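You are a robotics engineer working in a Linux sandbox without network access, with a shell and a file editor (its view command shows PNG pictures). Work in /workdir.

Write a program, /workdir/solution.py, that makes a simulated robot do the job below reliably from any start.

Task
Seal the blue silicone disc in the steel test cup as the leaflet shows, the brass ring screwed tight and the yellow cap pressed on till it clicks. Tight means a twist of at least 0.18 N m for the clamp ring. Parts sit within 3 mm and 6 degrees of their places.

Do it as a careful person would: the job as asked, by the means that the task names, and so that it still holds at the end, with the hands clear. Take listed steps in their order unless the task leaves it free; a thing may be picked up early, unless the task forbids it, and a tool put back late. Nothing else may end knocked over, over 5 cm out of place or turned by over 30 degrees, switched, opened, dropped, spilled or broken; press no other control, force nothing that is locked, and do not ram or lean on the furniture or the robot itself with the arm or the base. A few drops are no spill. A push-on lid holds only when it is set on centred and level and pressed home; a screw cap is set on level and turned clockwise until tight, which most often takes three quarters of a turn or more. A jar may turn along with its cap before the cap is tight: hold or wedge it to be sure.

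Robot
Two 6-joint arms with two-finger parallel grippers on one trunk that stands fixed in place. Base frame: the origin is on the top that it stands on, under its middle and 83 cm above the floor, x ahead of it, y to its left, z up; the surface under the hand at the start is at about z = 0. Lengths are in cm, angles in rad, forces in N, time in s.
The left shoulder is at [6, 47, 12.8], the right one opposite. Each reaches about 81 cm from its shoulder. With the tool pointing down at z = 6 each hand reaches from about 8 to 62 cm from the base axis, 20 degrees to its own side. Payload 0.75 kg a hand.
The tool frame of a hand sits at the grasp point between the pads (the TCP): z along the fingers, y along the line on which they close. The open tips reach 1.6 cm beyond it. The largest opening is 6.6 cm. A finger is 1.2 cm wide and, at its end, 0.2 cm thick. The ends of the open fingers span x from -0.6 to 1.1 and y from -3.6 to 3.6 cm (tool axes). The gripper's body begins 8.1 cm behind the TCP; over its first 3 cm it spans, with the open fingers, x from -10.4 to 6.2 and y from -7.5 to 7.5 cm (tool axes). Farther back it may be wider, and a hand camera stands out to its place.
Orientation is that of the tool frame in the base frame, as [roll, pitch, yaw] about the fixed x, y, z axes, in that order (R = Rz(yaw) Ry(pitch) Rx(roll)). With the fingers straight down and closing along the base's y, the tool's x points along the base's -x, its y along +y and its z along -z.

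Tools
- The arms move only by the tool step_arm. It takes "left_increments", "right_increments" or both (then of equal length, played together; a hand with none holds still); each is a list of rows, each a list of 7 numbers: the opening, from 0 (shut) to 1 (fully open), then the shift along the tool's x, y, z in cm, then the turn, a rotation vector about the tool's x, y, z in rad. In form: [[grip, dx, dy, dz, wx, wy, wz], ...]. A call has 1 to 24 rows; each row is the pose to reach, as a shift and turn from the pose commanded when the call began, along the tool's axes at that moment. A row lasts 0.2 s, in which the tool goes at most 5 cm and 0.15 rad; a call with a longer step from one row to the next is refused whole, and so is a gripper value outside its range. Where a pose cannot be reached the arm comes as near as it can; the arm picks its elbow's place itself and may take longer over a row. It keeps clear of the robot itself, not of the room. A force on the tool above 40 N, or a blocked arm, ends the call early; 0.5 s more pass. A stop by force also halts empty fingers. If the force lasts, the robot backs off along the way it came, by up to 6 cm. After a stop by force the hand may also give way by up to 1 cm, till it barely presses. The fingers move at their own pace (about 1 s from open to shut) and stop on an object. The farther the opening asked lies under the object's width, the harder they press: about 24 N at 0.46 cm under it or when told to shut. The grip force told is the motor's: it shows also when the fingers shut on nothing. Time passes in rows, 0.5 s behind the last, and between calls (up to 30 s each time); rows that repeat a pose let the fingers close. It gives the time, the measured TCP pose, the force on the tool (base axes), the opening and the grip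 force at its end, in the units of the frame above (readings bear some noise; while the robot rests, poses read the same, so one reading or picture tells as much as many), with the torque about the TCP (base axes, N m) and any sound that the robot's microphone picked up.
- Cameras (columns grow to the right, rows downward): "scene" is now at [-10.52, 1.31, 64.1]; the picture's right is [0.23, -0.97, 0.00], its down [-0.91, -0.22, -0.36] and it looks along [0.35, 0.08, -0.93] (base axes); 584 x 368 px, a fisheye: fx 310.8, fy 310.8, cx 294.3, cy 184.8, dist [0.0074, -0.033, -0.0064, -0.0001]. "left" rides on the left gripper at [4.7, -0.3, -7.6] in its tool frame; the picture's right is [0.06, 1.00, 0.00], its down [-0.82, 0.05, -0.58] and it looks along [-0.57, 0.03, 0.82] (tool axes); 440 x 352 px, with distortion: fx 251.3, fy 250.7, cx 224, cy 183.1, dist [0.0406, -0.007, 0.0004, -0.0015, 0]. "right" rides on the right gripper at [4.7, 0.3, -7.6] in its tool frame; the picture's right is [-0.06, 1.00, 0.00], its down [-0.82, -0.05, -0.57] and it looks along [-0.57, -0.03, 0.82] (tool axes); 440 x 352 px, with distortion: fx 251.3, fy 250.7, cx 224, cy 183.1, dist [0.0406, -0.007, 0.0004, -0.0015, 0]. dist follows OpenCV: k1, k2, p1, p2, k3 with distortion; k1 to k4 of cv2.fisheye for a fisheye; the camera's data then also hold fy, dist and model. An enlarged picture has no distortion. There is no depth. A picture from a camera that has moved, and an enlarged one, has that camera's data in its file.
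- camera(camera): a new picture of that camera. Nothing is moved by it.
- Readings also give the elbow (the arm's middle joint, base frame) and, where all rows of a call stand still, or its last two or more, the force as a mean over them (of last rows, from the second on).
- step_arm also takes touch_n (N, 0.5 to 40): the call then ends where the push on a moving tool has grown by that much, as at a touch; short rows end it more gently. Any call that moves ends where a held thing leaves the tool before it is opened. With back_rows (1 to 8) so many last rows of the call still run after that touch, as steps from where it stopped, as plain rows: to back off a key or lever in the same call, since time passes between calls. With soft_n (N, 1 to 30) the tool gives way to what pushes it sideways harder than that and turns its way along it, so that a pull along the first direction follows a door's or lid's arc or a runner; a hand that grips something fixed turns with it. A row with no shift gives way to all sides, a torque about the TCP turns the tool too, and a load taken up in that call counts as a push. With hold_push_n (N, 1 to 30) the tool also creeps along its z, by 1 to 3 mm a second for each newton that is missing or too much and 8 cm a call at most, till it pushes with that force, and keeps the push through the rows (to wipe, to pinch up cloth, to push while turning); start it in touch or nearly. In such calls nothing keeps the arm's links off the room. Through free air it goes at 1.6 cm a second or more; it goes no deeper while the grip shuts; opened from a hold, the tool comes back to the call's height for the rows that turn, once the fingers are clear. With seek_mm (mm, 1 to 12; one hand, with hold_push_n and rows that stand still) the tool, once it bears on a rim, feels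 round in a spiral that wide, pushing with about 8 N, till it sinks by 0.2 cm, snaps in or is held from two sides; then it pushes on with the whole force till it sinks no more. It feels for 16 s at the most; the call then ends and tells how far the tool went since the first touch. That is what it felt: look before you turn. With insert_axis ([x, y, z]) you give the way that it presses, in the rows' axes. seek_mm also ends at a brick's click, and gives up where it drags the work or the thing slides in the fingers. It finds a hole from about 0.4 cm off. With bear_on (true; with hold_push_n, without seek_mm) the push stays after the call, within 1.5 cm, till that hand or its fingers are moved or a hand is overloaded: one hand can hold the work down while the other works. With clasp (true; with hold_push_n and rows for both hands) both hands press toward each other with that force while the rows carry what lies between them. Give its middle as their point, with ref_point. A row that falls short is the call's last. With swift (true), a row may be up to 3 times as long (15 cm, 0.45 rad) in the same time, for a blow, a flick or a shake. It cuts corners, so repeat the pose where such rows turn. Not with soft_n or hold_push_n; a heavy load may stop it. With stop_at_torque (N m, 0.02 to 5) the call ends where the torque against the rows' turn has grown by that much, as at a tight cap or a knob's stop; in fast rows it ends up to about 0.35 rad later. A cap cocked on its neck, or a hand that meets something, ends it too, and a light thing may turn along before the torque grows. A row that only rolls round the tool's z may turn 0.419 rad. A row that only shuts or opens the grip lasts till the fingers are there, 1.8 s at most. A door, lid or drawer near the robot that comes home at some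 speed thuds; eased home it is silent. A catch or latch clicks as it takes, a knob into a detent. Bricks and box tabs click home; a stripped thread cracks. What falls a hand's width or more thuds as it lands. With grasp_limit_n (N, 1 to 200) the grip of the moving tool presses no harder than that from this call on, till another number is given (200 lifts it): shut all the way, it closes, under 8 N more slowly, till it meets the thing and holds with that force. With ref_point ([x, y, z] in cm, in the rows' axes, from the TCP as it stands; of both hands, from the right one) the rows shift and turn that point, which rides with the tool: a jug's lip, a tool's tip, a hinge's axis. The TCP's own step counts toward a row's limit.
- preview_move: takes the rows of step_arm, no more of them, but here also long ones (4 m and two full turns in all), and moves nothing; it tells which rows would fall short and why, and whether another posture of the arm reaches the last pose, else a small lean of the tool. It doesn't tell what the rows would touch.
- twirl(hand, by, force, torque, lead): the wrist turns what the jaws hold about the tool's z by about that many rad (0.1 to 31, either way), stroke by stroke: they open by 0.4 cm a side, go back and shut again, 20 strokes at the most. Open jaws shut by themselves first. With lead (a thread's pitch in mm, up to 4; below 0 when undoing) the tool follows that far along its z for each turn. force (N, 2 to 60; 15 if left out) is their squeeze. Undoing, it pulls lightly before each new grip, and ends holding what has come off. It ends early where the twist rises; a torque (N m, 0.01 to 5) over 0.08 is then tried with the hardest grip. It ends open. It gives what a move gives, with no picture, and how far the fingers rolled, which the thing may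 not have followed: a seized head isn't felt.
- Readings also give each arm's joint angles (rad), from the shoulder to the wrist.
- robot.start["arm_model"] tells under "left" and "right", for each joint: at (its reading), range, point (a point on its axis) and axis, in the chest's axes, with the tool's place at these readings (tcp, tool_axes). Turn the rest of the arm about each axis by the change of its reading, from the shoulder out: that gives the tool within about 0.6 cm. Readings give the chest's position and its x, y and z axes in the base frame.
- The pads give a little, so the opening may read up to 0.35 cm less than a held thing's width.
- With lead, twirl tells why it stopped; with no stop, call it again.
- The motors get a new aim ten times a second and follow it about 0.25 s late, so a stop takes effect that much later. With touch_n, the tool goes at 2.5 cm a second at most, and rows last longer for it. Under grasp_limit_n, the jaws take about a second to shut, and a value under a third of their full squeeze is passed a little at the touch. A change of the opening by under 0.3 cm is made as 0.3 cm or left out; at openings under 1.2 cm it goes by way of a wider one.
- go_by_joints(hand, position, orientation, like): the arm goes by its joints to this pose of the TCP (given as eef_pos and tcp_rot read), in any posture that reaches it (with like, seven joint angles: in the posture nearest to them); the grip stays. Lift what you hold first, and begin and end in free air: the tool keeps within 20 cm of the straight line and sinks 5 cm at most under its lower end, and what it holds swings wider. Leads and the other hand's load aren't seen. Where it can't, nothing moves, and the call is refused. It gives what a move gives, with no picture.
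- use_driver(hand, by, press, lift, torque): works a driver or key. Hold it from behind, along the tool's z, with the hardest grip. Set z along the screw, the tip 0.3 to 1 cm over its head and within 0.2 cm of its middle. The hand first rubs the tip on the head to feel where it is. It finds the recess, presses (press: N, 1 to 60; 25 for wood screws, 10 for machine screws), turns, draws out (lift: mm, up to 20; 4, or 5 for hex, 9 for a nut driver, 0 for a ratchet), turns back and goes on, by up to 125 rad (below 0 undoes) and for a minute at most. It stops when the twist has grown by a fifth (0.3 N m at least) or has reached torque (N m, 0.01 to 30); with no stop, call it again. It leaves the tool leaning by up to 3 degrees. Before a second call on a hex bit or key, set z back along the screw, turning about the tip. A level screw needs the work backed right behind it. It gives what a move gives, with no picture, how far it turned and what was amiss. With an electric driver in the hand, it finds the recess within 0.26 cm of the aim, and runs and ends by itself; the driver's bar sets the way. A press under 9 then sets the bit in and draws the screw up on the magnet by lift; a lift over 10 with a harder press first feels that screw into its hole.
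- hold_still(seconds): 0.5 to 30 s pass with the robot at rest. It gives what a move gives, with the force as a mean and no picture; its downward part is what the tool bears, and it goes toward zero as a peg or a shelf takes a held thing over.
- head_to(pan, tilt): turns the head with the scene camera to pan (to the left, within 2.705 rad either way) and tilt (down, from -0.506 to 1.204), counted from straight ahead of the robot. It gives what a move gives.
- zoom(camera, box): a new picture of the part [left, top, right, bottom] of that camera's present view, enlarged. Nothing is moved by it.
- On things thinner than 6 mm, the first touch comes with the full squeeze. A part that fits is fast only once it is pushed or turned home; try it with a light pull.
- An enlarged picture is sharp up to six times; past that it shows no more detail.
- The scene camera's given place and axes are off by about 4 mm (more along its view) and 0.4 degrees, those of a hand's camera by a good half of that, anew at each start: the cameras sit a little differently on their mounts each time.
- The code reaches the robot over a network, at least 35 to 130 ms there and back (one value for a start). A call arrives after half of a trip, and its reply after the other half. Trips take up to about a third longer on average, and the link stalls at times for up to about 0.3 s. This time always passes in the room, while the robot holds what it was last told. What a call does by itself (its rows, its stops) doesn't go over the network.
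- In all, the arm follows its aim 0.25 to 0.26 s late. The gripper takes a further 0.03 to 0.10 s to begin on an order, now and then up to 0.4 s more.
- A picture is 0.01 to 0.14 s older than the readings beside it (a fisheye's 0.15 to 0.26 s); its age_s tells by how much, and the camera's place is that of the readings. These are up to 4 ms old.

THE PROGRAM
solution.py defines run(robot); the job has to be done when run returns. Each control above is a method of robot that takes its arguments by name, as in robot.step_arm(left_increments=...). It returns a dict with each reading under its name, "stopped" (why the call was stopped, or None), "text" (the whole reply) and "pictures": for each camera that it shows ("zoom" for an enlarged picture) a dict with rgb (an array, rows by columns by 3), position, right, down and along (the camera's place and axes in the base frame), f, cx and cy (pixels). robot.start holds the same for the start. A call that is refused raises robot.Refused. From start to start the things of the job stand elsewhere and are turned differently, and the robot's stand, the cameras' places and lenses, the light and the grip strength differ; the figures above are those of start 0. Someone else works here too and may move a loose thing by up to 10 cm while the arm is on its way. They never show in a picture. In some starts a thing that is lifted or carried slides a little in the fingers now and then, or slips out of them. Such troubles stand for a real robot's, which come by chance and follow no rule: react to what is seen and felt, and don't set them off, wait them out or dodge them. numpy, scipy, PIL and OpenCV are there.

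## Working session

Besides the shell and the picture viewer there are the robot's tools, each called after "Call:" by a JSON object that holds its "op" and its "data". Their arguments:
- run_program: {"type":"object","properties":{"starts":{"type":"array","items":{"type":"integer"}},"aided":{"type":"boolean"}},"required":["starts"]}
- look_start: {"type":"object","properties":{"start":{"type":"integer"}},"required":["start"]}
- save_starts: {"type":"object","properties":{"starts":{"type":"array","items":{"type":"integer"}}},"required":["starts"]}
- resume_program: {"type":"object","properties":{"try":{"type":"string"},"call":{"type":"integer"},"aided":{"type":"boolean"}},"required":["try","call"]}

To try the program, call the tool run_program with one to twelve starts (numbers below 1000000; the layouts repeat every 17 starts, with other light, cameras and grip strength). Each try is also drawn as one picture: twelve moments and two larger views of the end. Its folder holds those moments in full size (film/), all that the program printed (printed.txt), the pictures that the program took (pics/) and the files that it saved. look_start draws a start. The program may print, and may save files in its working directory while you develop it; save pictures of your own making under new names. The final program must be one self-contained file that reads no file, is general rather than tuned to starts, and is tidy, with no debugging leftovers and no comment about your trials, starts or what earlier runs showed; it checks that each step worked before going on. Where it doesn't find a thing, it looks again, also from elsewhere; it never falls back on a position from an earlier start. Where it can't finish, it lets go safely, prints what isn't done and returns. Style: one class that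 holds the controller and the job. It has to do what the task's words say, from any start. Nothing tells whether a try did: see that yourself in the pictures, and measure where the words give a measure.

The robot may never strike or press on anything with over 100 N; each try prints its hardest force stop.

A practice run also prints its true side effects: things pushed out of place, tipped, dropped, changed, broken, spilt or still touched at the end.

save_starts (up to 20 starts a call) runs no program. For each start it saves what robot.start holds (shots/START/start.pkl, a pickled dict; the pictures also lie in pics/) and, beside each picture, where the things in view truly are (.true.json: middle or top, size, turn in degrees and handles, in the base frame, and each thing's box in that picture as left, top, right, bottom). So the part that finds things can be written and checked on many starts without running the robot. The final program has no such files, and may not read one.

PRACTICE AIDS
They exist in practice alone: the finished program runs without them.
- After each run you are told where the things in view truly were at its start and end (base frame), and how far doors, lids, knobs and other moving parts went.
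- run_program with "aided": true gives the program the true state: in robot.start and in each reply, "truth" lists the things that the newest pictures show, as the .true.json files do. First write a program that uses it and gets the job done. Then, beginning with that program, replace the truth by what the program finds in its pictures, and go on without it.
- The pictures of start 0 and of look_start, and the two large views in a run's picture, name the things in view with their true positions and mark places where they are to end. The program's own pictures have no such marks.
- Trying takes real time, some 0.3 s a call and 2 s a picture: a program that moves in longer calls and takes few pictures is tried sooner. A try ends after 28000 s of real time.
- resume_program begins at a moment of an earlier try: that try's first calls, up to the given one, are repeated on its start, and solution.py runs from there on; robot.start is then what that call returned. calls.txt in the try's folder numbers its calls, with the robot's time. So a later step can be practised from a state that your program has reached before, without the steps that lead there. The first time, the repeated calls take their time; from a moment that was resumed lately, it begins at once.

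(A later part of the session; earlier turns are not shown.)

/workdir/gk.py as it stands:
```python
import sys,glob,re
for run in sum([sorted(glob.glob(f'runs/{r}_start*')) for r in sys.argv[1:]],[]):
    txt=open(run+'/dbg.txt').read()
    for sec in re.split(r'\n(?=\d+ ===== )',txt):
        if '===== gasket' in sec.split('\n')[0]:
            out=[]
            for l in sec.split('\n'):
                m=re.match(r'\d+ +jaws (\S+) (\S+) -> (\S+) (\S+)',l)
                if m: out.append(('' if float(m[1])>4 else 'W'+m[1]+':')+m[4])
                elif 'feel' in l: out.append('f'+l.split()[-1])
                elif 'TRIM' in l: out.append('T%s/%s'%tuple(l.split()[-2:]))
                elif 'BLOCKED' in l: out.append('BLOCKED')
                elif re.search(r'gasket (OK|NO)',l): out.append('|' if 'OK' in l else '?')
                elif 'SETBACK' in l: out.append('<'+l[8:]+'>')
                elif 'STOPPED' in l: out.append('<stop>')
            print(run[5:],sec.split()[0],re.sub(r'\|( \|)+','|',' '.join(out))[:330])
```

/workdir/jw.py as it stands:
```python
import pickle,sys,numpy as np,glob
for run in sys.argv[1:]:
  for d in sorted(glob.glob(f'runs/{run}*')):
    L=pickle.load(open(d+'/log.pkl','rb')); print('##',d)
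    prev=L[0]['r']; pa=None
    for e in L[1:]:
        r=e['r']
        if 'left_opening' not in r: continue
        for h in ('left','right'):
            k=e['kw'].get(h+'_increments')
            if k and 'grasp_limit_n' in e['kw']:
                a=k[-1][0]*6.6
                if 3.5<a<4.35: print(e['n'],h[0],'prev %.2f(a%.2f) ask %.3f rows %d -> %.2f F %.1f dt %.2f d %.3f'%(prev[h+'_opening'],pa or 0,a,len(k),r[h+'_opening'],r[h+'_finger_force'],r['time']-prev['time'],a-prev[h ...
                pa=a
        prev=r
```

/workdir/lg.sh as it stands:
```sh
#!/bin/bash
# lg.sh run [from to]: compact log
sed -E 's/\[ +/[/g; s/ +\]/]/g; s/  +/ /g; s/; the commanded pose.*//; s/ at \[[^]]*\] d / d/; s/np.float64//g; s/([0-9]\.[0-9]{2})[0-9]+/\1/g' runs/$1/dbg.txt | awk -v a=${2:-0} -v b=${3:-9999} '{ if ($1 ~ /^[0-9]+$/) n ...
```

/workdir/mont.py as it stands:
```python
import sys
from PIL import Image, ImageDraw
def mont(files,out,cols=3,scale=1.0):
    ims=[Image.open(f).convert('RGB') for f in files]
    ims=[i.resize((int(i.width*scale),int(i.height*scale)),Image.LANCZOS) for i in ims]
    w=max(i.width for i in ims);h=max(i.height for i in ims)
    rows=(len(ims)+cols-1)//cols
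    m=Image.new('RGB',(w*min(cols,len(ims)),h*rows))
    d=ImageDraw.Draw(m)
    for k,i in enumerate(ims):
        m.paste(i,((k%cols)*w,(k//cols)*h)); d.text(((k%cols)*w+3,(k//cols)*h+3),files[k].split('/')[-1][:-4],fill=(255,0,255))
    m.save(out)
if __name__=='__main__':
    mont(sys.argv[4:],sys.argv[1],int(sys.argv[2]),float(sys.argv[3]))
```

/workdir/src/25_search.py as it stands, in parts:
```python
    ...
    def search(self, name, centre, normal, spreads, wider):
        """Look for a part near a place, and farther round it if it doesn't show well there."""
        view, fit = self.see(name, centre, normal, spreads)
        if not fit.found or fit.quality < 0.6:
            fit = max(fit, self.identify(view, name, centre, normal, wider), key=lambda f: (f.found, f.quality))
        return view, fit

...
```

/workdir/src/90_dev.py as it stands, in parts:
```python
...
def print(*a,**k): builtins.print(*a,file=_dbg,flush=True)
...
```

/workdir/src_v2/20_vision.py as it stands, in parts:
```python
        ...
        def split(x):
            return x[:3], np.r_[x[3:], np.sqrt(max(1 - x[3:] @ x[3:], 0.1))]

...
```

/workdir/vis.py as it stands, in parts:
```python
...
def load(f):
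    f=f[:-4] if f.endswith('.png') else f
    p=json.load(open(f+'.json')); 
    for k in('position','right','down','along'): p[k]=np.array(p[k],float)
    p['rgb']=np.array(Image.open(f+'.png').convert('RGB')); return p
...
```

Call:
{"op": "run_program", "data": {"starts": [27,34,35,39,42,43,46,48,49,50], "aided": true}}

```text
start 27: the program ran to its end; ended at 487 s after 333 calls; force stops 0; side effects: none; picture: runs/053_start27/film.png
truly, at the start (base frame, cm): test cup middle [19.1, -6.9, 2.2], turned 177.0 degrees; desiccant capsule middle [30.9, 22.3, 1.8], turned -103.0 degrees; flat gasket middle [23.6, 24.0, 1.7], turned -103.0 degrees; silicone disc middle [21.8, 16.2, 1.7], turned -103.0 degrees; flat gasket middle [29.1, 14.5, 1.7], turned -103.0 degrees; slip ring middle [22.0, -16.6, 2.0], turned -100.0 degrees; clamp ring middle [34.5, -23.4, 1.6], turned 24.0 degrees; dust cap middle [17.6, 3.1, 0.6], turned -174.0 degrees; parts board middle [24.3, -21.1, 0.9], turned -100.0 degrees; parts board middle [25.6, 19.4, 0.9], turned -103.0 degrees; table sign middle [54.0, 28.0, 5.5], turned -174.0 degrees; sealed pad case middle [32.2, -42.5, 1.6], turned -86.0 degrees; sealed button tin middle [23.5, -42.5, 1.7], turned -97.0 degrees; parts board middle [27.0, -42.5, 0.4], turned -90.0 degrees
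truly, at the end (base frame, cm): test cup middle [18.5, -7.0, 2.2], turned 137.0 degrees; desiccant capsule middle [18.5, -6.9, 2.0], turned -136.0 degrees; flat gasket middle [18.5, -6.9, 3.4], turned -144.0 degrees; clamp ring middle [18.5, -7.0, 4.6], turned -29.0 degrees; dust cap middle [18.5, -7.0, 5.6], turned -165.0 degrees; sealed button tin middle [23.5, -42.5, 1.7], turned -97.0 degrees; parts board middle [27.0, -42.5, 0.4], turned -90.0 degrees; sealed pad case middle [32.2, -42.5, 1.6], turned -86.0 degrees; parts board middle [24.3, -21.1, 0.9], turned -100.0 degrees; parts board middle [25.6, 19.5, 0.9], turned -103.0 degrees; rubber strip middle [35.0, 60.0, 1.9], turned 180.0 degrees; parts board middle [35.0, 60.5, 0.8], turned 180.0 degrees; table sign middle [54.0, 28.0, 5.5], turned -174.0 degrees
truly, parts that move: sixth island drawer slides from 0 (shut) to 360 (open) mm: 0 at the start, 0 to 0 on the way, 0 at the end

start 34: the program ran to its end; ended at 584 s after 410 calls; force stops 0; side effects: none; picture: runs/053_start34/film.png
truly, at the start (base frame, cm): test cup middle [2.5, -23.5, 2.2], turned -140.0 degrees; desiccant capsule middle [29.5, 14.4, 1.8], turned -78.0 degrees; flat gasket middle [22.2, 12.9, 1.7], turned -78.0 degrees; silicone disc middle [23.8, 5.1, 1.7], turned -78.0 degrees; flat gasket middle [31.1, 6.6, 1.7], turned -78.0 degrees; slip ring middle [21.6, -14.4, 2.0], turned -89.0 degrees; clamp ring middle [38.6, -27.2, 1.2], turned -127.0 degrees; dust cap middle [11.1, 6.5, 0.6], turned -108.0 degrees; rubber strip middle [35.0, 60.0, 1.9], turned 180.0 degrees; parts board middle [35.0, 60.5, 0.8], turned 180.0 degrees; strip fixture middle [54.0, 58.8, 3.7], turned 180.0 degrees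; wiring chart middle [65.0, 42.7, 17.6], turned 180.0 degrees; table sign middle [54.0, 28.0, 5.5], turned -174.0 degrees; sealed pad case middle [32.2, -42.5, 1.6], turned -86.0 degrees; sealed button tin middle [23.5, -42.5, 1.7], turned -97.0 degrees; parts board middle [27.0, -42.5, 0.4], turned -90.0 degrees
truly, at the end (base frame, cm): test cup middle [17.1, -5.0, 2.2], turned -154.0 degrees; clamp ring middle [17.1, -5.0, 4.6], turned -146.0 degrees; dust cap middle [17.1, -5.0, 5.6], turned -111.0 degrees; sealed button tin middle [23.5, -42.5, 1.7], turned -97.0 degrees; parts board middle [27.0, -42.5, 0.4], turned -90.0 degrees; sealed pad case middle [32.2, -42.5, 1.6], turned -86.0 degrees; parts board middle [24.6, -18.3, 0.9], turned -89.0 degrees; parts board middle [25.9, 9.6, 0.9], turned -78.0 degrees; rubber strip middle [35.0, 60.0, 1.9], turned 180.0 degrees; parts board middle [35.0, 60.5, 0.8], turned 180.0 degrees; table sign middle [54.0, 28.0, 5.5], turned -174.0 degrees
truly, parts that move: sixth island drawer slides from 0 (shut) to 360 (open) mm: 0 at the start, 0 to 0 on the way, 0 at the end

start 35: the program ran to its end; ended at 488 s after 339 calls; force stops 0; side effects: none; picture: runs/053_start35/film.png
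truly, at the start (base frame, cm): test cup middle [22.9, -5.2, 2.2], turned -177.0 degrees; desiccant capsule middle [30.1, 24.3, 1.8], turned -97.0 degrees; flat gasket middle [22.6, 25.2, 1.7], turned -97.0 degrees; silicone disc middle [21.6, 17.3, 1.7], turned -97.0 degrees; flat gasket middle [29.1, 16.4, 1.7], turned -97.0 degrees; slip ring middle [21.5, -15.6, 2.0], turned -97.0 degrees; clamp ring middle [27.8, -20.3, 2.0], turned -98.0 degrees; dust cap middle [14.8, -29.0, 1.0], turned -149.0 degrees; parts board middle [24.0, -19.9, 0.9], turned -97.0 degrees; parts board middle [25.1, 20.9, 0.9], turned -97.0 degrees; table sign middle [54.0, 28.0, 5.5], turned -174.0 degrees; leaflet middle [67.3, -6.1, 13.3], turned -102.0 degrees; sealed pad case middle [32.2, -42.5, 1.6], turned -86.0 degrees; parts board middle [27.0, -42.5, 0.4], turned -90.0 degrees; sealed button tin middle [23.5, -42.5, 1.7], turned -97.0 degrees; wiring chart middle [65.0, 42.7, 17.6], turned 180.0 degrees
truly, at the end (base frame, cm): test cup middle [22.8, -5.1, 2.2], turned 160.0 degrees; desiccant capsule middle [22.9, -5.0, 2.0], turned -131.0 degrees; flat gasket middle [22.8, -5.1, 3.8], turned -126.0 degrees; flat gasket middle [22.8, -5.1, 3.4], turned -126.0 degrees; clamp ring middle [22.8, -5.1, 4.6], turned -144.0 degrees; dust cap middle [22.8, -5.1, 5.6], turned 152.0 degrees; sealed button tin middle [23.5, -42.5, 1.7], turned -97.0 degrees; parts board middle [27.0, -42.5, 0.4], turned -90.0 degrees; sealed pad case middle [32.2, -42.5, 1.6], turned -86.0 degrees; parts board middle [25.1, 20.9, 0.9], turned -97.0 degrees; parts board middle [24.0, -19.9, 0.9], turned -97.0 degrees; rubber strip middle [35.0, 60.0, 1.9], turned 180.0 degrees; parts board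 middle [35.0, 60.5, 0.8], turned 180.0 degrees; table sign middle [54.0, 28.0, 5.5], turned -174.0 degrees
truly, parts that move: sixth island drawer slides from 0 (shut) to 360 (open) mm: 0 at the start, 0 to 0 on the way, 0 at the end

start 39: the program ran to its end; ended at 501 s after 330 calls; force stops 0; side effects: none; picture: runs/053_start39/film.png
truly, at the start (base frame, cm): test cup middle [17.4, 2.8, 2.2], turned -23.0 degrees; desiccant capsule middle [28.4, 25.8, 1.8], turned -78.0 degrees; flat gasket middle [21.1, 24.3, 1.7], turned -78.0 degrees; silicone disc middle [22.8, 16.4, 1.7], turned -78.0 degrees; flat gasket middle [30.1, 18.0, 1.7], turned -78.0 degrees; slip ring middle [22.8, -13.9, 2.0], turned -123.0 degrees; clamp ring middle [29.5, -29.3, 1.6], turned 22.0 degrees; dust cap middle [13.7, -24.9, 1.1], turned 28.0 degrees; parts board middle [23.1, -18.9, 0.9], turned -123.0 degrees; parts board middle [24.9, 21.0, 0.9], turned -78.0 degrees; table sign middle [54.0, 28.0, 5.5], turned -174.0 degrees; sealed pad case middle [32.2, -42.5, 1.6], turned -86.0 degrees; parts board middle [27.0, -42.5, 0.4], turned -90.0 degrees; sealed button tin middle [23.5, -42.5, 1.7], turned -97.0 degrees
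truly, at the end (base frame, cm): test cup middle [17.4, 2.5, 2.2], turned -53.0 degrees; desiccant capsule middle [17.3, 2.5, 2.0], turned -115.0 degrees; silicone disc middle [17.4, 2.5, 3.6], turned -109.0 degrees; flat gasket middle [17.3, 2.5, 3.4], turned -107.0 degrees; clamp ring middle [17.4, 2.5, 4.6], turned -18.0 degrees; dust cap middle [17.4, 2.5, 5.6], turned -32.0 degrees; sealed button tin middle [23.5, -42.5, 1.7], turned -97.0 degrees; parts board middle [27.0, -42.5, 0.4], turned -90.0 degrees; sealed pad case middle [32.2, -42.5, 1.6], turned -86.0 degrees; parts board middle [24.9, 21.0, 0.9], turned -78.0 degrees; parts board middle [23.1, -18.9, 0.9], turned -123.0 degrees; rubber strip middle [35.0, 60.0, 1.9], turned 180.0 degrees; parts board middle [35.0, 60.5, 0.8], turned 180.0 degrees; table sign middle [54.0, 28.0, 5.5], turned -174.0 degrees
truly, parts that move: sixth island drawer slides from 0 (shut) to 360 (open) mm: 0 at the start, 0 to 0 on the way, 0 at the end

start 42: the program ran to its end; ended at 478 s after 323 calls; force stops 0; side effects: none; picture: runs/053_start42/film.png
truly, at the start (base frame, cm): test cup middle [21.3, 4.2, 2.2], turned -59.0 degrees; desiccant capsule middle [28.5, 26.5, 1.8], turned -82.0 degrees; flat gasket middle [21.1, 25.4, 1.7], turned -82.0 degrees; silicone disc middle [22.2, 17.5, 1.7], turned -82.0 degrees; flat gasket middle [29.7, 18.6, 1.7], turned -82.0 degrees; slip ring middle [18.6, -16.2, 2.0], turned -113.0 degrees; clamp ring middle [40.5, -21.3, 1.2], turned 25.0 degrees; dust cap middle [25.9, -7.1, 0.6], turned 59.0 degrees; parts board middle [24.6, 21.9, 0.9], turned -82.0 degrees; table sign middle [54.0, 28.0, 5.5], turned -174.0 degrees; parts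 board middle [19.9, -21.1, 0.9], turned -113.0 degrees; wiring chart middle [65.0, 42.7, 17.6], turned 180.0 degrees; rubber strip middle [35.0, 60.0, 1.9], turned 180.0 degrees; parts board middle [35.0, 60.5, 0.8], turned 180.0 degrees; strip fixture middle [54.0, 58.8, 3.7], turned 180.0 degrees
truly, at the end (base frame, cm): test cup middle [21.0, 4.4, 2.2], turned -103.0 degrees; desiccant capsule middle [21.1, 4.4, 2.0], turned -124.0 degrees; flat gasket middle [21.0, 4.4, 3.4], turned -126.0 degrees; clamp ring middle [21.0, 4.4, 4.6], turned -27.0 degrees; dust cap middle [21.0, 4.4, 5.6], turned 63.0 degrees; sealed button tin middle [23.5, -42.5, 1.7], turned -97.0 degrees; parts board middle [27.0, -42.5, 0.4], turned -90.0 degrees; sealed pad case middle [32.2, -42.5, 1.6], turned -86.0 degrees; parts board middle [24.6, 21.9, 0.9], turned -82.0 degrees; parts board middle [19.9, -21.1, 0.9], turned -113.0 degrees; rubber strip middle [35.0, 60.0, 1.9], turned 180.0 degrees; parts board middle [35.0, 60.5, 0.8], turned 180.0 degrees; table sign middle [54.0, 28.0, 5.5], turned -174.0 degrees
truly, parts that move: sixth island drawer slides from 0 (shut) to 360 (open) mm: 0 at the start, 0 to 0 on the way, 0 at the end

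start 43: the program ran to its end; ended at 504 s after 346 calls; force stops 0; side effects: none; picture: runs/053_start43/film.png
truly, at the start (base frame, cm): test cup middle [17.8, 4.2, 2.2], turned -4.0 degrees; desiccant capsule middle [28.6, 27.6, 1.8], turned -74.0 degrees; flat gasket middle [21.4, 25.5, 1.7], turned -74.0 degrees; silicone disc middle [23.6, 17.8, 1.7], turned -74.0 degrees; flat gasket middle [30.8, 19.9, 1.7], turned -74.0 degrees; slip ring middle [22.6, -14.4, 2.0], turned -90.0 degrees; clamp ring middle [31.3, -31.3, 1.2], turned 92.0 degrees; dust cap middle [16.4, -26.5, 1.1], turned 0.0 degrees; parts board middle [25.4, 22.5, 0.9], turned -74.0 degrees; parts board middle [25.6, -18.4, 0.9], turned -90.0 degrees; table sign middle [54.0, 28.0, 5.5], turned -174.0 degrees; wiring chart middle [65.8, 42.3, 17.6], turned -179.0 degrees; sealed pad case middle [32.2, -42.5, 1.6], turned -86.0 degrees; sealed button tin middle [23.5, -42.5, 1.7], turned -97.0 degrees; rubber strip middle [35.0, 60.0, 1.9], turned 180.0 degrees; parts board middle [27.0, -42.5, 0.4], turned -90.0 degrees
truly, at the end (base frame, cm): test cup middle [17.6, 3.9, 2.2], turned -26.0 degrees; desiccant capsule middle [17.6, 3.9, 2.0], turned -90.0 degrees; flat gasket middle [17.5, 3.9, 3.4], turned -96.0 degrees; clamp ring middle [17.6, 3.9, 4.6], turned 50.0 degrees; dust cap middle [17.6, 3.9, 5.6], turned -31.0 degrees; sealed button tin middle [23.5, -42.5, 1.7], turned -97.0 degrees; parts board middle [27.0, -42.5, 0.4], turned -90.0 degrees; sealed pad case middle [32.2, -42.5, 1.6], turned -86.0 degrees; parts board middle [25.4, 22.5, 0.9], turned -74.0 degrees; parts board middle [25.6, -18.4, 0.9], turned -90.0 degrees; rubber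 strip middle [35.0, 60.0, 1.9], turned 180.0 degrees; parts board middle [35.0, 60.5, 0.8], turned 180.0 degrees; table sign middle [54.0, 28.0, 5.5], turned -174.0 degrees
truly, parts that move: sixth island drawer slides from 0 (shut) to 360 (open) mm: 0 at the start, 0 to 0 on the way, 0 at the end

start 46: the program ran to its end; ended at 536 s after 381 calls; force stops 0; side effects: none; picture: runs/053_start46/film.png
truly, at the start (base frame, cm): test cup middle [26.6, -2.7, 2.2], turned -9.0 degrees; desiccant capsule middle [30.9, 19.7, 1.8], turned -89.0 degrees; flat gasket middle [23.4, 19.7, 1.7], turned -89.0 degrees; silicone disc middle [23.4, 11.7, 1.7], turned -89.0 degrees; flat gasket middle [30.9, 11.7, 1.7], turned -89.0 degrees; slip ring middle [18.1, -16.6, 2.0], turned -106.0 degrees; clamp ring middle [27.9, -27.3, 1.8], turned -119.0 degrees; dust cap middle [18.7, -3.8, 0.6], turned -39.0 degrees; parts board middle [26.4, 15.7, 0.9], turned -89.0 degrees; parts board middle [19.9, -21.3, 0.9], turned -106.0 degrees; table sign middle [54.0, 28.0, 5.5], turned -174.0 degrees; sealed pad case middle [32.2, -42.5, 1.6], turned -86.0 degrees; sealed button tin middle [23.5, -42.5, 1.7], turned -97.0 degrees; parts board middle [27.0, -42.5, 0.4], turned -90.0 degrees; leaflet middle [70.4, -1.5, 13.3], turned -92.0 degrees; wiring chart middle [65.0, 42.7, 17.6], turned 180.0 degrees
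truly, at the end (base frame, cm): test cup middle [26.3, -2.7, 2.2], turned -110.0 degrees; desiccant capsule middle [26.4, -2.7, 2.0], turned 154.0 degrees; flat gasket middle [26.3, -2.7, 3.4], turned 162.0 degrees; clamp ring middle [26.3, -2.7, 4.6], turned 155.0 degrees; dust cap middle [26.3, -2.7, 5.6], turned -40.0 degrees; sealed button tin middle [23.5, -42.5, 1.7], turned -97.0 degrees; parts board middle [27.0, -42.5, 0.4], turned -90.0 degrees; sealed pad case middle [32.2, -42.5, 1.6], turned -86.0 degrees; parts board middle [19.9, -21.3, 0.9], turned -106.0 degrees; parts board middle [26.4, 15.7, 0.9], turned -90.0 degrees; rubber strip middle [35.0, 60.0, 1.9], turned 180.0 degrees; parts board middle [35.0, 60.5, 0.8], turned 180.0 degrees; table sign middle [54.0, 28.0, 5.5], turned -174.0 degrees
truly, parts that move: sixth island drawer slides from 0 (shut) to 360 (open) mm: 0 at the start, 0 to 0 on the way, 0 at the end

start 48: the program ran to its end; ended at 584 s after 402 calls; force stops 0; side effects: none; picture: runs/053_start48/film.png
truly, at the start (base frame, cm): test cup middle [9.0, 6.2, 2.2], turned 96.0 degrees; desiccant capsule middle [27.3, 28.1, 1.8], turned -76.0 degrees; flat gasket middle [20.0, 26.2, 1.7], turned -76.0 degrees; silicone disc middle [22.0, 18.5, 1.7], turned -76.0 degrees; flat gasket middle [29.2, 20.3, 1.7], turned -76.0 degrees; slip ring middle [18.8, -15.4, 2.0], turned -79.0 degrees; clamp ring middle [32.4, -19.9, 1.8], turned 57.0 degrees; dust cap middle [21.8, -4.4, 0.6], turned -175.0 degrees; parts board middle [23.9, 23.1, 0.9], turned -76.0 degrees; parts board middle [22.5, -18.7, 0.9], turned -79.0 degrees; table sign middle [54.0, 28.0, 5.5], turned -174.0 degrees; wiring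 chart middle [65.0, 42.7, 17.6], turned 180.0 degrees; leaflet middle [72.8, -9.5, 13.3], turned -102.0 degrees; rubber strip middle [35.0, 60.0, 1.9], turned 180.0 degrees; parts board middle [35.0, 60.5, 0.8], turned 180.0 degrees; sealed pad case middle [32.2, -42.5, 1.6], turned -86.0 degrees
truly, at the end (base frame, cm): test cup middle [31.0, -0.1, 2.2], turned -78.0 degrees; desiccant capsule middle [31.1, -0.1, 2.0], turned 106.0 degrees; flat gasket middle [31.1, 0.0, 3.4], turned 107.0 degrees; clamp ring middle [31.0, -0.1, 4.6], turned -136.0 degrees; dust cap middle [31.0, -0.1, 5.6], turned -175.0 degrees; sealed button tin middle [23.5, -42.5, 1.7], turned -97.0 degrees; parts board middle [27.0, -42.5, 0.4], turned -90.0 degrees; sealed pad case middle [32.2, -42.5, 1.6], turned -86.0 degrees; parts board middle [23.9, 23.1, 0.9], turned -76.0 degrees; parts board middle [22.5, -18.7, 0.9], turned -79.0 degrees; rubber strip middle [35.0, 60.0, 1.9], turned 180.0 degrees; parts board middle [35.0, 60.5, 0.8], turned 180.0 degrees; table sign middle [54.0, 28.0, 5.5], turned -174.0 degrees
truly, parts that move: sixth island drawer slides from 0 (shut) to 360 (open) mm: 0 at the start, 0 to 0 on the way, 0 at the end

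start 49: the program ran to its end; ended at 554 s after 377 calls; force stops 0; side effects: none; picture: runs/053_start49/film.png
truly, at the start (base frame, cm): test cup middle [14.2, 6.0, 2.2], turned -95.0 degrees; desiccant capsule middle [29.1, 24.7, 1.8], turned -95.0 degrees; flat gasket middle [21.6, 25.3, 1.7], turned -95.0 degrees; silicone disc middle [20.9, 17.4, 1.7], turned -95.0 degrees; flat gasket middle [28.3, 16.7, 1.7], turned -95.0 degrees; slip ring middle [19.4, -14.6, 2.0], turned -84.0 degrees; clamp ring middle [39.8, -26.2, 1.2], turned 115.0 degrees; dust cap middle [8.4, -22.5, 0.6], turned 176.0 degrees; parts board middle [22.8, -18.3, 0.9], turned -84.0 degrees; parts board middle [24.2, 21.1, 0.9], turned -95.0 degrees; table sign middle [54.0, 28.0, 5.5], turned -174.0 degrees; leaflet middle [68.3, -11.6, 13.3], turned -94.0 degrees; wiring chart middle [65.0, 42.7, 17.6], turned 180.0 degrees; rubber strip middle [35.0, 60.0, 1.9], turned 180.0 degrees; parts board middle [35.0, 60.5, 0.8], turned 180.0 degrees; sealed pad case middle [32.2, -42.5, 1.6], turned -86.0 degrees
truly, at the end (base frame, cm): test cup middle [16.8, -0.1, 2.2], turned 92.0 degrees; desiccant capsule middle [16.9, -0.2, 2.0], turned 88.0 degrees; flat gasket middle [16.8, -0.1, 3.4], turned 93.0 degrees; clamp ring middle [16.8, -0.1, 4.6], turned -76.0 degrees; dust cap middle [16.8, -0.1, 5.6], turned 174.0 degrees; sealed button tin middle [23.5, -42.5, 1.7], turned -97.0 degrees; parts board middle [27.0, -42.5, 0.4], turned -90.0 degrees; sealed pad case middle [32.2, -42.5, 1.6], turned -86.0 degrees; parts board middle [24.2, 21.1, 0.9], turned -95.0 degrees; parts board middle [22.8, -18.3, 0.9], turned -84.0 degrees; rubber strip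 middle [35.0, 60.0, 1.9], turned 180.0 degrees; parts board middle [35.0, 60.5, 0.8], turned 180.0 degrees; table sign middle [54.0, 28.0, 5.5], turned -174.0 degrees
truly, parts that move: sixth island drawer slides from 0 (shut) to 360 (open) mm: 0 at the start, 0 to 0 on the way, 0 at the end

start 50: the program ran to its end; ended at 698 s after 498 calls; force stops 0; side effects: none; picture: runs/053_start50/film.png
truly, at the start (base frame, cm): test cup middle [25.5, -4.1, 2.2], turned -111.0 degrees; desiccant capsule middle [29.1, 22.8, 1.8], turned -104.0 degrees; flat gasket middle [21.8, 24.6, 1.7], turned -104.0 degrees; silicone disc middle [19.8, 16.9, 1.7], turned -104.0 degrees; flat gasket middle [27.1, 15.0, 1.7], turned -104.0 degrees; slip ring middle [23.9, -15.6, 2.0], turned -101.0 degrees; clamp ring middle [40.7, -24.4, 1.2], turned -131.0 degrees; dust cap middle [15.0, 0.8, 0.6], turned -89.0 degrees; parts board middle [23.7, 20.0, 0.9], turned -104.0 degrees; table sign middle [54.0, 28.0, 5.5], turned -174.0 degrees; parts board middle [26.1, -20.1, 0.9], turned -101.0 degrees; wiring chart middle [65.0, 42.7, 17.6], turned 180.0 degrees; sealed button tin middle [23.5, -42.5, 1.7], turned -97.0 degrees; sealed pad case middle [32.2, -42.5, 1.6], turned -86.0 degrees; leaflet middle [68.5, -3.6, 13.3], turned -98.0 degrees; parts board middle [27.0, -42.5, 0.4], turned -90.0 degrees
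truly, at the end (base frame, cm): test cup middle [25.0, -4.0, 2.2], turned 89.0 degrees; clamp ring middle [25.0, -4.0, 4.6], turned 47.0 degrees; dust cap middle [25.0, -4.0, 5.6], turned -89.0 degrees; sealed button tin middle [23.5, -42.5, 1.7], turned -97.0 degrees; parts board middle [27.0, -42.5, 0.4], turned -90.0 degrees; sealed pad case middle [32.2, -42.5, 1.6], turned -86.0 degrees; parts board middle [26.1, -20.1, 0.9], turned -101.0 degrees; parts board middle [23.8, 20.2, 0.9], turned -105.0 degrees; rubber strip middle [35.0, 60.0, 1.9], turned 180.0 degrees; parts board middle [35.0, 60.5, 0.8], turned 180.0 degrees; table sign middle [54.0, 28.0, 5.5], turned -174.0 degrees
truly, parts that move: sixth island drawer slides from 0 (shut) to 360 (open) mm: 0 at the start, 0 to 0 on the way, 0 at the end
```

```bash
cd /workdir && cp -r src src_v3 && cat > res.py <<'E'
"""res.py RUNNO: per start: truth heights after each step, setbacks, twist"""
import sys,glob,re,pickle,numpy as np
for run in sum([sorted(glob.glob(f'runs/{r}_start*')) or [f'runs/{r}'] for r in sys.argv[1:]],[]):
    txt=open(run+'/dbg.txt').read(); L=pickle.load(open(run+'/log.pkl','rb'))
    # last truth of things in the cup before the clamp ring step
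    m=re.search(r'^(\d+) ===== clamp',txt,re.M); inside={}
    for e in L:
        T=e['r'].get('truth') or []
        cup=[t for t in T if 'cup' in t['name']]
        if cup:
            for t in T:
                if np.hypot(*(np.array(t['centre'])-cup[0]['centre'])[:2])<.25 and t is not cup[0]:
                    inside.setdefault(t['name'].split()[-1] if 'ring' not in t['name'] else t['name'].split()[0],[]).append(t['centre'][2])
    s=' '.join('%s:%s'%(k[:4],'/'.join('%.1f'%z for z in sorted({round(z,1) for z in v if z<{'gasket':4.0,'capsule':2.2,'disc':3.9,'slip':4.35,'clamp':4.75,'cap':5.75}.get(k,9)}))) for k,v in inside.items())
    tw=[float(x) for x in re.findall(r'CONFIRM (\S+)',txt)]
    print(run[5:],s,'tw',np.round(tw,2),'n',len(L))
    sec=None
    for l in txt.split('\n'):
        if '=====' in l: sec=l.replace(' =====','')
        if re.search('SETBACK|Not fitted|not parked|INSPECT False',l): print('     ',sec,':',l[:110])
E
python3 res.py 053; python3 gk.py 053
```

```text
053_start27 caps:2.0 gask:3.4/3.8 disc:3.6 slip:4.2/4.3 clam:4.6/4.7 cap:5.6/5.7 tw [0.21 0.3 ] n 334
      182 clamp ring : SETBACK the clamp ring is not where it was seen
053_start34 caps:2.0 gask:3.4/3.8 disc:3.6 slip:4.2/4.3 clam:4.6/4.7 cap:5.6/5.7 tw [0.32 0.35] n 411
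      0 capsule : SETBACK the cup is not where it was seen
053_start35 caps:2.0 gask:3.4/3.8 disc:3.6 slip:4.2/4.3 clam:4.6/4.7 cap:5.6/5.7 tw [0.34 0.2 ] n 340
053_start39 caps:2.0 gask:3.4/3.8 disc:3.6 slip:4.2/4.3 clam:4.6/4.7 cap:5.6/5.7 tw [0.27 0.36] n 331
053_start42 caps:2.0 gask:3.4/3.8 disc:3.6 slip:4.2/4.3 clam:4.6/4.7 cap:5.6/5.7 tw [0.33 0.37] n 324
053_start43 caps:2.0/2.1 gask:3.4/3.5/3.8 disc:3.6 slip:4.2/4.3 clam:4.6/4.7 cap:5.6/5.7 tw [0.29 0.35] n 347
053_start46 caps:2.0 gask:3.4/3.8 disc:3.6 slip:4.2/4.3 clam:4.6/4.7 cap:5.6/5.7 tw [0.26 0.37] n 382
      40 gasket : SETBACK the gasket is not in the fingers
053_start48 caps:2.0 gask:3.4/3.8 disc:3.6 slip:4.2/4.3 clam:4.6/4.7 cap:5.6/5.7 tw [0.32 0.32] n 403
053_start49 caps:2.0 gask:3.4/3.8 disc:3.6 slip:4.2/4.3 clam:4.6/4.7 cap:5.6/5.7 tw [0.24 0.37] n 378
      319 cap : SETBACK the cap is not where it was seen
053_start50 caps:2.0/2.1 gask:3.4/3.5/3.8 disc:3.6 slip:4.2/4.3 clam:4.6/4.7 cap:5.6/5.7 tw [0.33 0.37] n 499
053_start27 37 | 2.2 0.5 f0.50 | f0.37 |
053_start27 104 | 22.4 <stop> 22.8 20.9 1.5 0.4 f0.40 | f0.53 |
053_start34 79 | 1.8 0.4 f0.27 2.2 0.5 f0.13 2.3 0.8 f0.20 3.4 1.3 f0.97 | f0.47 |
053_start34 174 | 1.4 0.5 f0.13 3.0 0.4 f0.40 3.1 0.1 f0.33 3.3 0.2 f0.70 | f0.43 |
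053_start35 40 | 1.4 0.4 f0.23 1.9 0.2 f0.30 3.0 0.4 f0.33 2.1 0.5 f0.47 | f0.50 |
053_start35 128 | 0.7 f1.10 3.3 0.3 f0.37 2.6 0.7 f0.63 | f0.70 |
053_start39 47 | 3.2 0.2 f0.47 | f0.33 |
053_start39 112 | 2.2 0.3 f0.27 2.6 0.4 f0.57 | f0.47 |
053_start42 44 | 2.9 0.9 f0.67 | f0.57 |
053_start42 102 | <stop> 30.3 3.7 0.6 f0.73 | f0.73 |
053_start43 49 | 1.4 0.3 f0.27 2.5 0.3 f0.47 | f0.70 |
053_start43 125 | 0.8 f1.10 2.8 1.2 f0.67 | f0.43 |
053_start46 40 | 2.9 0.2 f0.67 | 2.5 0.1 f0.27 3.6 0.7 f0.77 | f0.87 | ? | f0.07 <the gasket is not in the fingers> |
053_start46 147 | 2.5 0.1 f0.37 4.1 0.7 f0.30 14.4 <stop> 29.2 3.9 0.3 f0.67 | f0.33 |
053_start48 82 | 2.9 0.0 f0.43 | f0.13 | 0.0 f0.03 2.3 0.8 f0.43 | f0.57 |
053_start48 181 | 1.4 0.4 f0.47 | f0.43 |
053_start49 67 | 1.8 0.1 f0.40 3.1 1.0 f0.60 | f0.60 |
053_start49 137 | 3.1 0.5 f0.70 | f0.50 |
053_start50 54 | 2.3 0.5 f0.63 | f0.17 | 0.5 f0.17 <stop> 31.0 <stop> 31.5 <stop> 32.4 31.9 <stop> 31.2 <stop> 31.0 31.3 32.0 <stop> 30.7 <stop> 31.1 31.4 | 0.4 f0.10 <stop> 30.8 <stop> 31.6 32.0 0.5 f1.07 6.5 0.8 f1.10 6.4 1.0 f0.63 | f0.70 |
053_start50 216 | 1.9 0.1 f0.33 31.8 <stop> 31.2 <stop> 31.8 31.4 30.7 <stop> 31.3 32.5 <stop> 31.2 <stop> 32.0 <stop> 31.2 | <stop> 30.3 6.9 0.7 f1.30 <stop> 31.0 6.4 1.1 f1.10 0.2 f0.27 <stop> 30.9 24.0 2.9 0.3 f0.87 | f0.67 |
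```

```bash
cd /workdir && python3 jw.py 053 | grep -v "ask 3.700" | cut -c1-80 | sed 's/rows 2 //; s/stopped.*/STOP/' | awk '/^##/{print; next} {print}' | sed -n '/start50/,$p' | head -70; python3 jw.py 052 053 | grep -v "ask 3.700\|##" | python3 -c "
import sys,re,numpy as np
R=[]
for l in sys.stdin:
    m=re.search(r'prev (\S+)\(a(\S+)\) ask (\S+) rows \d -> (\S+) F (\S+)',l); p,pa,a,o,F=map(float,m.groups())
    R.append((p+.1*round((a-p)/.1),a,o,F))
R=np.array(R)
for lo in np.arange(3.7,4.25,.02):
    k=(R[:,0]>=lo)&(R[:,0]<lo+.02)
    if k.any(): print('%.2f n%d jumps %d'%(lo,k.sum(),(R[k,3]>19).sum()),np.sort(R[k,3])[:30])
"
```

```text
## runs/053_start50
63 l prev 4.55(a4.60) ask 4.100 -> 4.14 F 2.3 dt 1.20 d -0.450 
65 l prev 4.53(a4.54) ask 4.140 -> 4.14 F 0.5 dt 1.00 d -0.390 
91 l prev 4.65(a4.60) ask 4.100 -> 4.14 F 0.5 dt 1.20 d -0.550 
96 l prev 4.55(a4.54) ask 4.040 -> 4.03 F 31.0 dt 2.00 d -0.510 STOP
98 l prev 4.44(a4.43) ask 4.030 -> 4.03 F 31.5 dt 1.70 d -0.410 STOP
100 l prev 4.44(a4.43) ask 4.030 -> 4.03 F 32.4 dt 1.90 d -0.410 STOP
102 l prev 4.44(a4.43) ask 4.030 -> 4.07 F 31.9 dt 1.50 d -0.410 
104 l prev 4.46(a4.47) ask 4.070 -> 4.05 F 31.2 dt 1.60 d -0.390 STOP
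106 l prev 4.44(a4.45) ask 4.050 -> 4.05 F 31.0 dt 1.50 d -0.390 STOP
108 l prev 4.44(a4.45) ask 4.050 -> 4.05 F 31.3 dt 1.00 d -0.390 
110 l prev 4.44(a4.45) ask 4.050 -> 4.07 F 32.0 dt 1.80 d -0.390 
112 l prev 4.49(a4.47) ask 4.070 -> 4.05 F 30.7 dt 1.20 d -0.420 STOP
114 l prev 4.44(a4.45) ask 4.050 -> 4.03 F 31.1 dt 1.30 d -0.390 STOP
116 l prev 4.42(a4.43) ask 4.030 -> 4.03 F 31.4 dt 1.00 d -0.390 
127 l prev 4.62(a4.60) ask 4.100 -> 4.14 F 0.4 dt 1.00 d -0.520 
132 l prev 4.53(a4.54) ask 4.040 -> 4.03 F 30.8 dt 1.50 d -0.490 STOP
134 l prev 4.44(a4.43) ask 4.030 -> 4.03 F 31.6 dt 2.30 d -0.410 STOP
136 l prev 4.44(a4.43) ask 4.030 -> 4.07 F 32.0 dt 1.40 d -0.410 
138 l prev 4.51(a4.47) ask 4.070 -> 4.12 F 0.5 dt 5.80 d -0.440 
143 l prev 4.53(a4.52) ask 4.020 -> 4.09 F 6.5 dt 1.80 d -0.510 
145 l prev 4.49(a4.49) ask 4.090 -> 4.12 F 0.8 dt 1.00 d -0.400 
150 l prev 4.53(a4.52) ask 4.020 -> 4.09 F 6.4 dt 1.80 d -0.510 
152 l prev 4.49(a4.49) ask 4.090 -> 4.12 F 1.0 dt 5.80 d -0.400 
225 l prev 4.60(a4.60) ask 4.100 -> 4.14 F 1.9 dt 5.70 d -0.500 
227 l prev 4.53(a4.54) ask 4.140 -> 4.14 F 0.1 dt 1.00 d -0.390 
232 l prev 4.53(a4.54) ask 4.040 -> 4.05 F 31.8 dt 1.60 d -0.490 
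234 l prev 4.44(a4.45) ask 4.050 -> 4.05 F 31.2 dt 1.20 d -0.390 STOP
236 l prev 4.44(a4.45) ask 4.050 -> 4.05 F 31.8 dt 1.20 d -0.390 STOP
238 l prev 4.44(a4.45) ask 4.050 -> 4.05 F 31.4 dt 1.00 d -0.390 
240 l prev 4.44(a4.45) ask 4.050 -> 4.05 F 30.7 dt 0.90 d -0.390 
242 l prev 4.44(a4.45) ask 4.050 -> 4.03 F 31.3 dt 1.30 d -0.390 STOP
244 l prev 4.44(a4.43) ask 4.030 -> 4.05 F 32.5 dt 1.70 d -0.410 
246 l prev 4.44(a4.45) ask 4.050 -> 4.03 F 31.2 dt 1.30 d -0.390 STOP
248 l prev 4.44(a4.43) ask 4.030 -> 4.03 F 32.0 dt 2.10 d -0.410 STOP
250 l prev 4.44(a4.43) ask 4.030 -> 4.03 F 31.2 dt 1.70 d -0.410 STOP
259 l prev 4.62(a4.60) ask 4.100 -> 4.07 F 30.3 dt 1.80 d -0.520 STOP
261 l prev 4.49(a4.47) ask 4.070 -> 4.14 F 6.9 dt 1.90 d -0.420 
263 l prev 4.55(a4.54) ask 4.140 -> 4.19 F 0.7 dt 5.80 d -0.410 
268 l prev 4.58(a4.59) ask 4.090 -> 4.07 F 31.0 dt 1.30 d -0.490 STOP
270 l prev 4.49(a4.47) ask 4.070 -> 4.14 F 6.4 dt 1.50 d -0.420 
272 l prev 4.55(a4.54) ask 4.140 -> 4.19 F 1.1 dt 1.10 d -0.410 
277 l prev 4.58(a4.59) ask 4.190 -> 4.19 F 0.2 dt 1.00 d -0.390 
282 l prev 4.60(a4.59) ask 4.090 -> 4.07 F 30.9 dt 1.60 d -0.510 STOP
284 l prev 4.49(a4.47) ask 4.070 -> 4.12 F 24.0 dt 1.90 d -0.420 
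286 l prev 4.46(a4.52) ask 4.120 -> 4.16 F 2.9 dt 0.90 d -0.340 
288 l prev 4.55(a4.56) ask 4.160 -> 4.19 F 0.3 dt 5.80 d -0.390 
3.74 n1 jumps 1 [21.1]
3.78 n3 jumps 0 [12.  15.3 16.3]
3.80 n1 jumps 0 [9.5]
3.82 n2 jumps 0 [12.8 15.5]
3.84 n4 jumps 0 [ 9.7 10.  11.5 12.6]
3.88 n4 jumps 0 [ 9.5 11.  11.1 12.7]
3.90 n3 jumps 0 [5.6 6.  6.1]
3.92 n1 jumps 0 [9.3]
3.94 n7 jumps 0 [4.4 4.7 4.8 7.1 9.1 9.3 9.3]
3.96 n1 jumps 0 [8.7]
3.98 n2 jumps 0 [5.6 5.9]
4.00 n9 jumps 0 [2.3 2.5 2.8 3.  3.  3.1 3.3 3.4 6.5]
4.02 n11 jumps 2 [ 1.9  2.1  2.6  2.7  2.7  3.   3.3  6.4  6.5 30.8 31.8]
4.04 n27 jumps 4 [ 0.   0.5  1.1  1.2  1.2  1.3  1.4  1.4  1.5  1.6  1.8  2.   2.1  2.3
  2.3  2.3  2.9  3.2  3.4  3.6  3.7  3.7  3.8 20.9 22.8 31.  31.2]
4.06 n5 jumps 0 [0.1 1.4 1.9 2.9 3.4]
4.08 n28 jumps 4 [ 0.1  0.1  0.3  0.7  0.8  0.8  1.   1.3  1.4  1.4  1.5  1.7  1.7  1.8
  2.   2.   2.2  2.3  2.6  2.6  3.1  3.9  6.4  6.9 24.  29.2 30.7 31. ]
4.10 n28 jumps 6 [ 0.1  0.2  0.3  0.3  0.4  0.4  0.5  0.5  0.5  0.5  0.8  0.8  0.8  0.8
  0.8  0.9  1.2  1.3  1.7  1.7  2.1  2.2 22.4 30.3 30.4 30.6 31.1 31.4]
4.12 n29 jumps 6 [ 0.   0.1  0.3  0.4  0.4  0.4  0.4  0.5  0.5  0.5  0.6  0.7  0.9  0.9
  0.9  0.9  1.   1.2  1.3  1.5  1.8  1.8  1.8 23.3 30.7 30.7 30.9 31.1
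 31.4]
4.14 n15 jumps 0 [0.1 0.2 0.2 0.3 0.3 0.3 0.3 0.3 0.4 0.5 0.7 0.7 0.7 1.1 1.2]
4.16 n1 jumps 0 [2.9]
4.18 n1 jumps 0 [0.1]
```

```bash
cd /workdir && ./lg.sh 049_start43 | grep -n "SETBACK\|=====\|FIND\|Not fit\|SPOT" | head -60
```

```text
1:0 ===== capsule
2:6 FIND cup [18.08 4.72 4.4]
3:6 FIND capsule [28.74 28.25 2.8]
23:46 ===== gasket
24:46 FIND gasket [30.93 20.49 1.8]
44:93 ===== disc
45:93 FIND disc [23.8 18.44 1.8]
60:120 ===== gasket
61:120 FIND gasket [21.47 26.14 1.8]
204:SETBACK the gasket can't be held lightly enough
205:518 FIND gasket [21.47 26.05 1.8]
267:SETBACK the gasket can't be held lightly enough
268:693 FIND gasket [21.47 26.05 1.8]
279:SETBACK the gasket is not between the fingers
280:739 FIND gasket [21.88 26.1 1.8]
324:SETBACK the gasket is not between the fingers
325:890 FIND gasket [28.17 25.95 1.8]
348:SETBACK the gasket is not between the fingers
349:975 FIND gasket [28.51 25.6 1.8]
377:SETBACK stopped in row 4 (left hand): the force on the tool passed its limit at 51 N (the readings are from after the stop)
378:1088 FIND gasket [28.51 24.62 1.8]
387:SETBACK the cup is not where it was seen
389:1122 FIND cup [16.18 2.17 4.4]
391:1132 SPOT [18. -0. 4.4]
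393:SETBACK the cup is not where it was seen
394:1140 FIND cup [16.18 2.17 4.4]
395:1140 SPOT [18. -0. 4.4]
397:SETBACK the cup is not where it was seen
398:1148 FIND cup [16.18 2.17 4.4]
399:1148 SPOT [18. -0. 4.4]
401:SETBACK the cup is not where it was seen
402:Not fitted: gasket, slip ring, clamp ring, cap (the cup is not where it was seen).
```

```bash
cd /workdir && ./lg.sh 049_start43 1085 1160; ls runs/049_start43/v11*; python3 - <<'E'
import pickle
L=pickle.load(open('/workdir/runs/049_start43/log.pkl','rb'))
for e in L[1088:1135]:
    T=e['r'].get('truth') or []
    x=[(t['name'][-6:],t['centre'],t.get('tilt')) for t in T if 'cup' in t['name'] or 'gask' in t['name']]
    if x and e['name']=='zoom': print(e['n'],x)
E
```

```text
1088 FIND gasket [28.51 24.62 1.8]
1091 1211s gasket OK q1.00 s1.00 tool [-0.87 0.1 5.02] tilt [0.3 0.] d[0.39 0.21 -0.75]
1093 1214s gasket OK q0.91 s1.00 tool [-0.07 0.14 0.74] tilt [0.7 -0.2] d[0.01 0.06 0.05]
1094 jaws 1.6 200.0 -> 1.57 0.0
1105 jaws 0.0 8.0 -> 0.57 6.3
1107 1235s gasket OK q0.82 s0.63 tool [-0.08 -1.79 -0.04] tilt [0.2 0.3] d[0.04 0.01 0.]
1110 feel 6.00
1115 1247s gasket OK q0.84 s0.63 tool [-0.09 -1.78 -0.08] tilt [-3.5 -1.3] d[0. 0.01 0.04]
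1115 1247s cup NO q0.09 s0.58 tool [0.43 -1.18 -0.08] tilt [0.1 0.1] d[1. 0.98 0.04]
SETBACK the cup is not where it was seen
1116 1247s gasket OK q0.82 s0.63 tool [-0.09 -1.78 -0.08] tilt [-3.4 -1.2] d[-0. 0. 0.]
1122 FIND cup [16.18 2.17 4.4]
1126 jaws 1.6 200.0 -> 1.54 0.0
1132 SPOT [18. -0. 4.4]
1134 1275s cup NO q0.05 s0.33 tool [3.96 2.13 3.76] tilt [-0.4 -0.8] d[1.9 3.27 0.81]
SETBACK the cup is not where it was seen
1140 FIND cup [16.18 2.17 4.4]
1140 SPOT [18. -0. 4.4]
1142 1290s cup NO q0.03 s0.37 tool [3.6 2.93 4.42] tilt [-0.6 -0.9] d[1.79 3.4 0.77]
SETBACK the cup is not where it was seen
1148 FIND cup [16.18 2.17 4.4]
1148 SPOT [18. -0. 4.4]
1150 1304s cup NO q0.17 s0.02 tool [5.38 -0.18 4.6] tilt [-0. -0.] d[0.09 0.1 0.01]
SETBACK the cup is not where it was seen
Not fitted: gasket, slip ring, clamp ring, cap (the cup is not where it was seen).
runs/049_start43/v1107_gask.jpg
runs/049_start43/v1115_cup.jpg
runs/049_start43/v1115_gask.jpg
runs/049_start43/v1116_gask.jpg
runs/049_start43/v111_cup.jpg
runs/049_start43/v111_disc.jpg
runs/049_start43/v1134_cup.jpg
runs/049_start43/v1142_cup.jpg
runs/049_start43/v1150_cup.jpg
runs/049_start43/v116_cup.jpg
runs/049_start43/v116_disc.jpg
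1088 [('st cup', [17.8, 4.2, 2.2], 0), ('gasket', [28.9, 24.3, 0.9], 0), ('gasket', [17.8, 4.3, 3.4], 0)]
1091 [('st cup', [17.8, 4.2, 2.2], 0), ('gasket', [28.9, 24.3, 0.9], 0), ('gasket', [17.8, 4.3, 3.4], 0)]
1093 [('st cup', [17.8, 4.2, 2.2], 0), ('gasket', [28.9, 24.3, 0.9], 0), ('gasket', [17.8, 4.3, 3.4], 0)]
1107 [('st cup', [17.8, 4.2, 2.2], 0), ('gasket', [29.2, 24.2, 1.5], 1), ('gasket', [17.8, 4.3, 3.4], 0)]
1115 [('st cup', [15.9, 1.6, 2.2], 0), ('gasket', [19.4, 4.6, 4.4], 3), ('gasket', [15.9, 1.7, 3.4], 0)]
1116 [('st cup', [15.9, 1.6, 2.2], 0), ('gasket', [19.4, 4.6, 4.4], 3), ('gasket', [15.9, 1.7, 3.4], 0)]
1121 [('st cup', [15.9, 1.6, 2.2], 0), ('gasket', [25.8, 20.0, 8.0], 15), ('gasket', [15.9, 1.7, 3.4], 0)]
1122 [('st cup', [15.9, 1.6, 2.2], 0), ('gasket', [25.8, 20.0, 8.0], 15), ('gasket', [15.9, 1.7, 3.4], 0)]
1131 [('st cup', [15.9, 1.6, 2.2], 0), ('gasket', [29.1, 24.4, 0.9], 0), ('gasket', [15.9, 1.7, 3.4], 0)]
1132 [('st cup', [15.9, 1.6, 2.2], 0), ('gasket', [29.1, 24.4, 0.9], 0), ('gasket', [15.9, 1.7, 3.4], 0)]
1134 [('st cup', [15.9, 1.6, 2.2], 0), ('gasket', [29.1, 24.4, 0.9], 0), ('gasket', [15.9, 1.7, 3.4], 0)]
```

```bash
cd /workdir && python3 mont.py /tmp/a.png 2 1 runs/049_start43/v1115_cup.jpg runs/049_start43/v1134_cup.jpg runs/049_start43/v1142_cup.jpg runs/049_start43/v1150_cup.jpg; python3 - <<'E'
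import pickle,numpy as np
np.set_printoptions(suppress=True,precision=2,linewidth=200)
L=pickle.load(open('/workdir/runs/049_start43/log.pkl','rb')); S=pickle.load(open('/workdir/runs/049_start43/states.pkl','rb'))
for e in L[1107:1116]+L[1130:1151]:
    r=e['r']
    if e['name']=='step_arm':
        s=pickle.loads(S[e['n']]) if e['n'] in S else None
        print(e['n'],r['left_eef_pos'],r['left_tcp_rot'],r['left_force'],r['left_joint angles'],s and s['offset']['left'], r['stopped'])
E
```

```text
1108 [29.55, 26.33, 2.9] [3.123, 0.032, -3.138] [3.4, -1.7, 1.7] [0.742, 0.077, 0.0, 2.197, -0.045, 0.857, 0.775] [-0.05 -0.19 -0.31] None
1109 [29.54, 26.33, 2.89] [3.123, 0.032, -3.138] [2.8, -1.6, 0.9] [0.742, 0.077, 0.0, 2.197, -0.045, 0.857, 0.775] [-0.05 -0.19 -0.31] None
1110 [29.53, 26.34, 2.88] [3.123, 0.032, -3.138] [1.8, -2.6, 1.2] [0.742, 0.077, 0.0, 2.199, -0.045, 0.857, 0.775] [-0.05 -0.19 -0.31] None
1111 [29.39, 26.4, 4.49] [3.108, 0.028, 3.14] [-0.1, 0.4, -0.5] [0.75, 0.044, 0.0, 2.175, -0.054, 0.929, 0.78] [-0.05 -0.19 -0.31] None
1112 [26.03, 13.92, 4.43] [2.991, 0.187, -3.107] [1.5, -1.6, -0.1] [1.143, 0.293, 0.0, 1.84, -0.257, 1.093, 1.319] [-0.05 -0.19 -0.31] None
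1113 [25.98, 13.98, 6.79] [2.979, 0.201, -3.119] [-0.7, 1.5, -0.3] [1.154, 0.255, 0.0, 1.81, -0.267, 1.166, 1.309] [-0.05 -0.19 -0.31] None
1114 [19.96, 6.63, 5.7] [3.077, 0.099, 3.126] [1.6, -1.6, -0.8] [1.29, 0.368, 0.0, 1.656, -0.124, 1.154, 1.33] [-0.05 -0.19 -0.31] None
1133 [20.95, 2.49, 11.06] [2.958, 0.351, -3.098] [0.3, -6.0, 2.1] [1.4, 0.511, 0.0, 1.278, -0.367, 1.504, 1.527] [-0.05 -0.19 -0.31] None
1135 [20.93, 2.53, 10.98] [2.957, 0.347, -3.098] [0.8, -4.6, 0.9] [1.4, 0.511, 0.0, 1.281, -0.365, 1.503, 1.527] [-0.05 -0.19 -0.31] None
1136 [19.09, 30.99, 23.75] [-2.82, -0.044, 2.992] [0.8, -0.3, 3.6] [0.588, -0.602, 0.0, 2.114, 0.309, 1.532, 0.447] [-0.05 -0.19 -0.31] None
1141 [20.56, 2.03, 11.51] [3.005, 0.328, -3.07] [1.3, -4.7, 2.4] [1.398, 0.496, 0.0, 1.281, -0.339, 1.48, 1.541] [-0.05 -0.19 -0.31] None
1143 [20.56, 2.04, 11.46] [3.004, 0.328, -3.07] [1.2, -3.9, 1.3] [1.398, 0.496, 0.0, 1.283, -0.339, 1.48, 1.543] [-0.05 -0.19 -0.31] None
1144 [19.16, 31.09, 23.49] [-2.843, -0.047, 3.005] [1.0, -1.2, 2.4] [0.602, -0.595, 0.0, 2.114, 0.288, 1.531, 0.475] [-0.05 -0.19 -0.31] None
1149 [20.31, 1.94, 11.68] [3.009, 0.308, -3.074] [1.0, -2.6, 2.5] [1.396, 0.492, 0.0, 1.276, -0.319, 1.484, 1.531] [-0.05 -0.19 -0.31] None
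```

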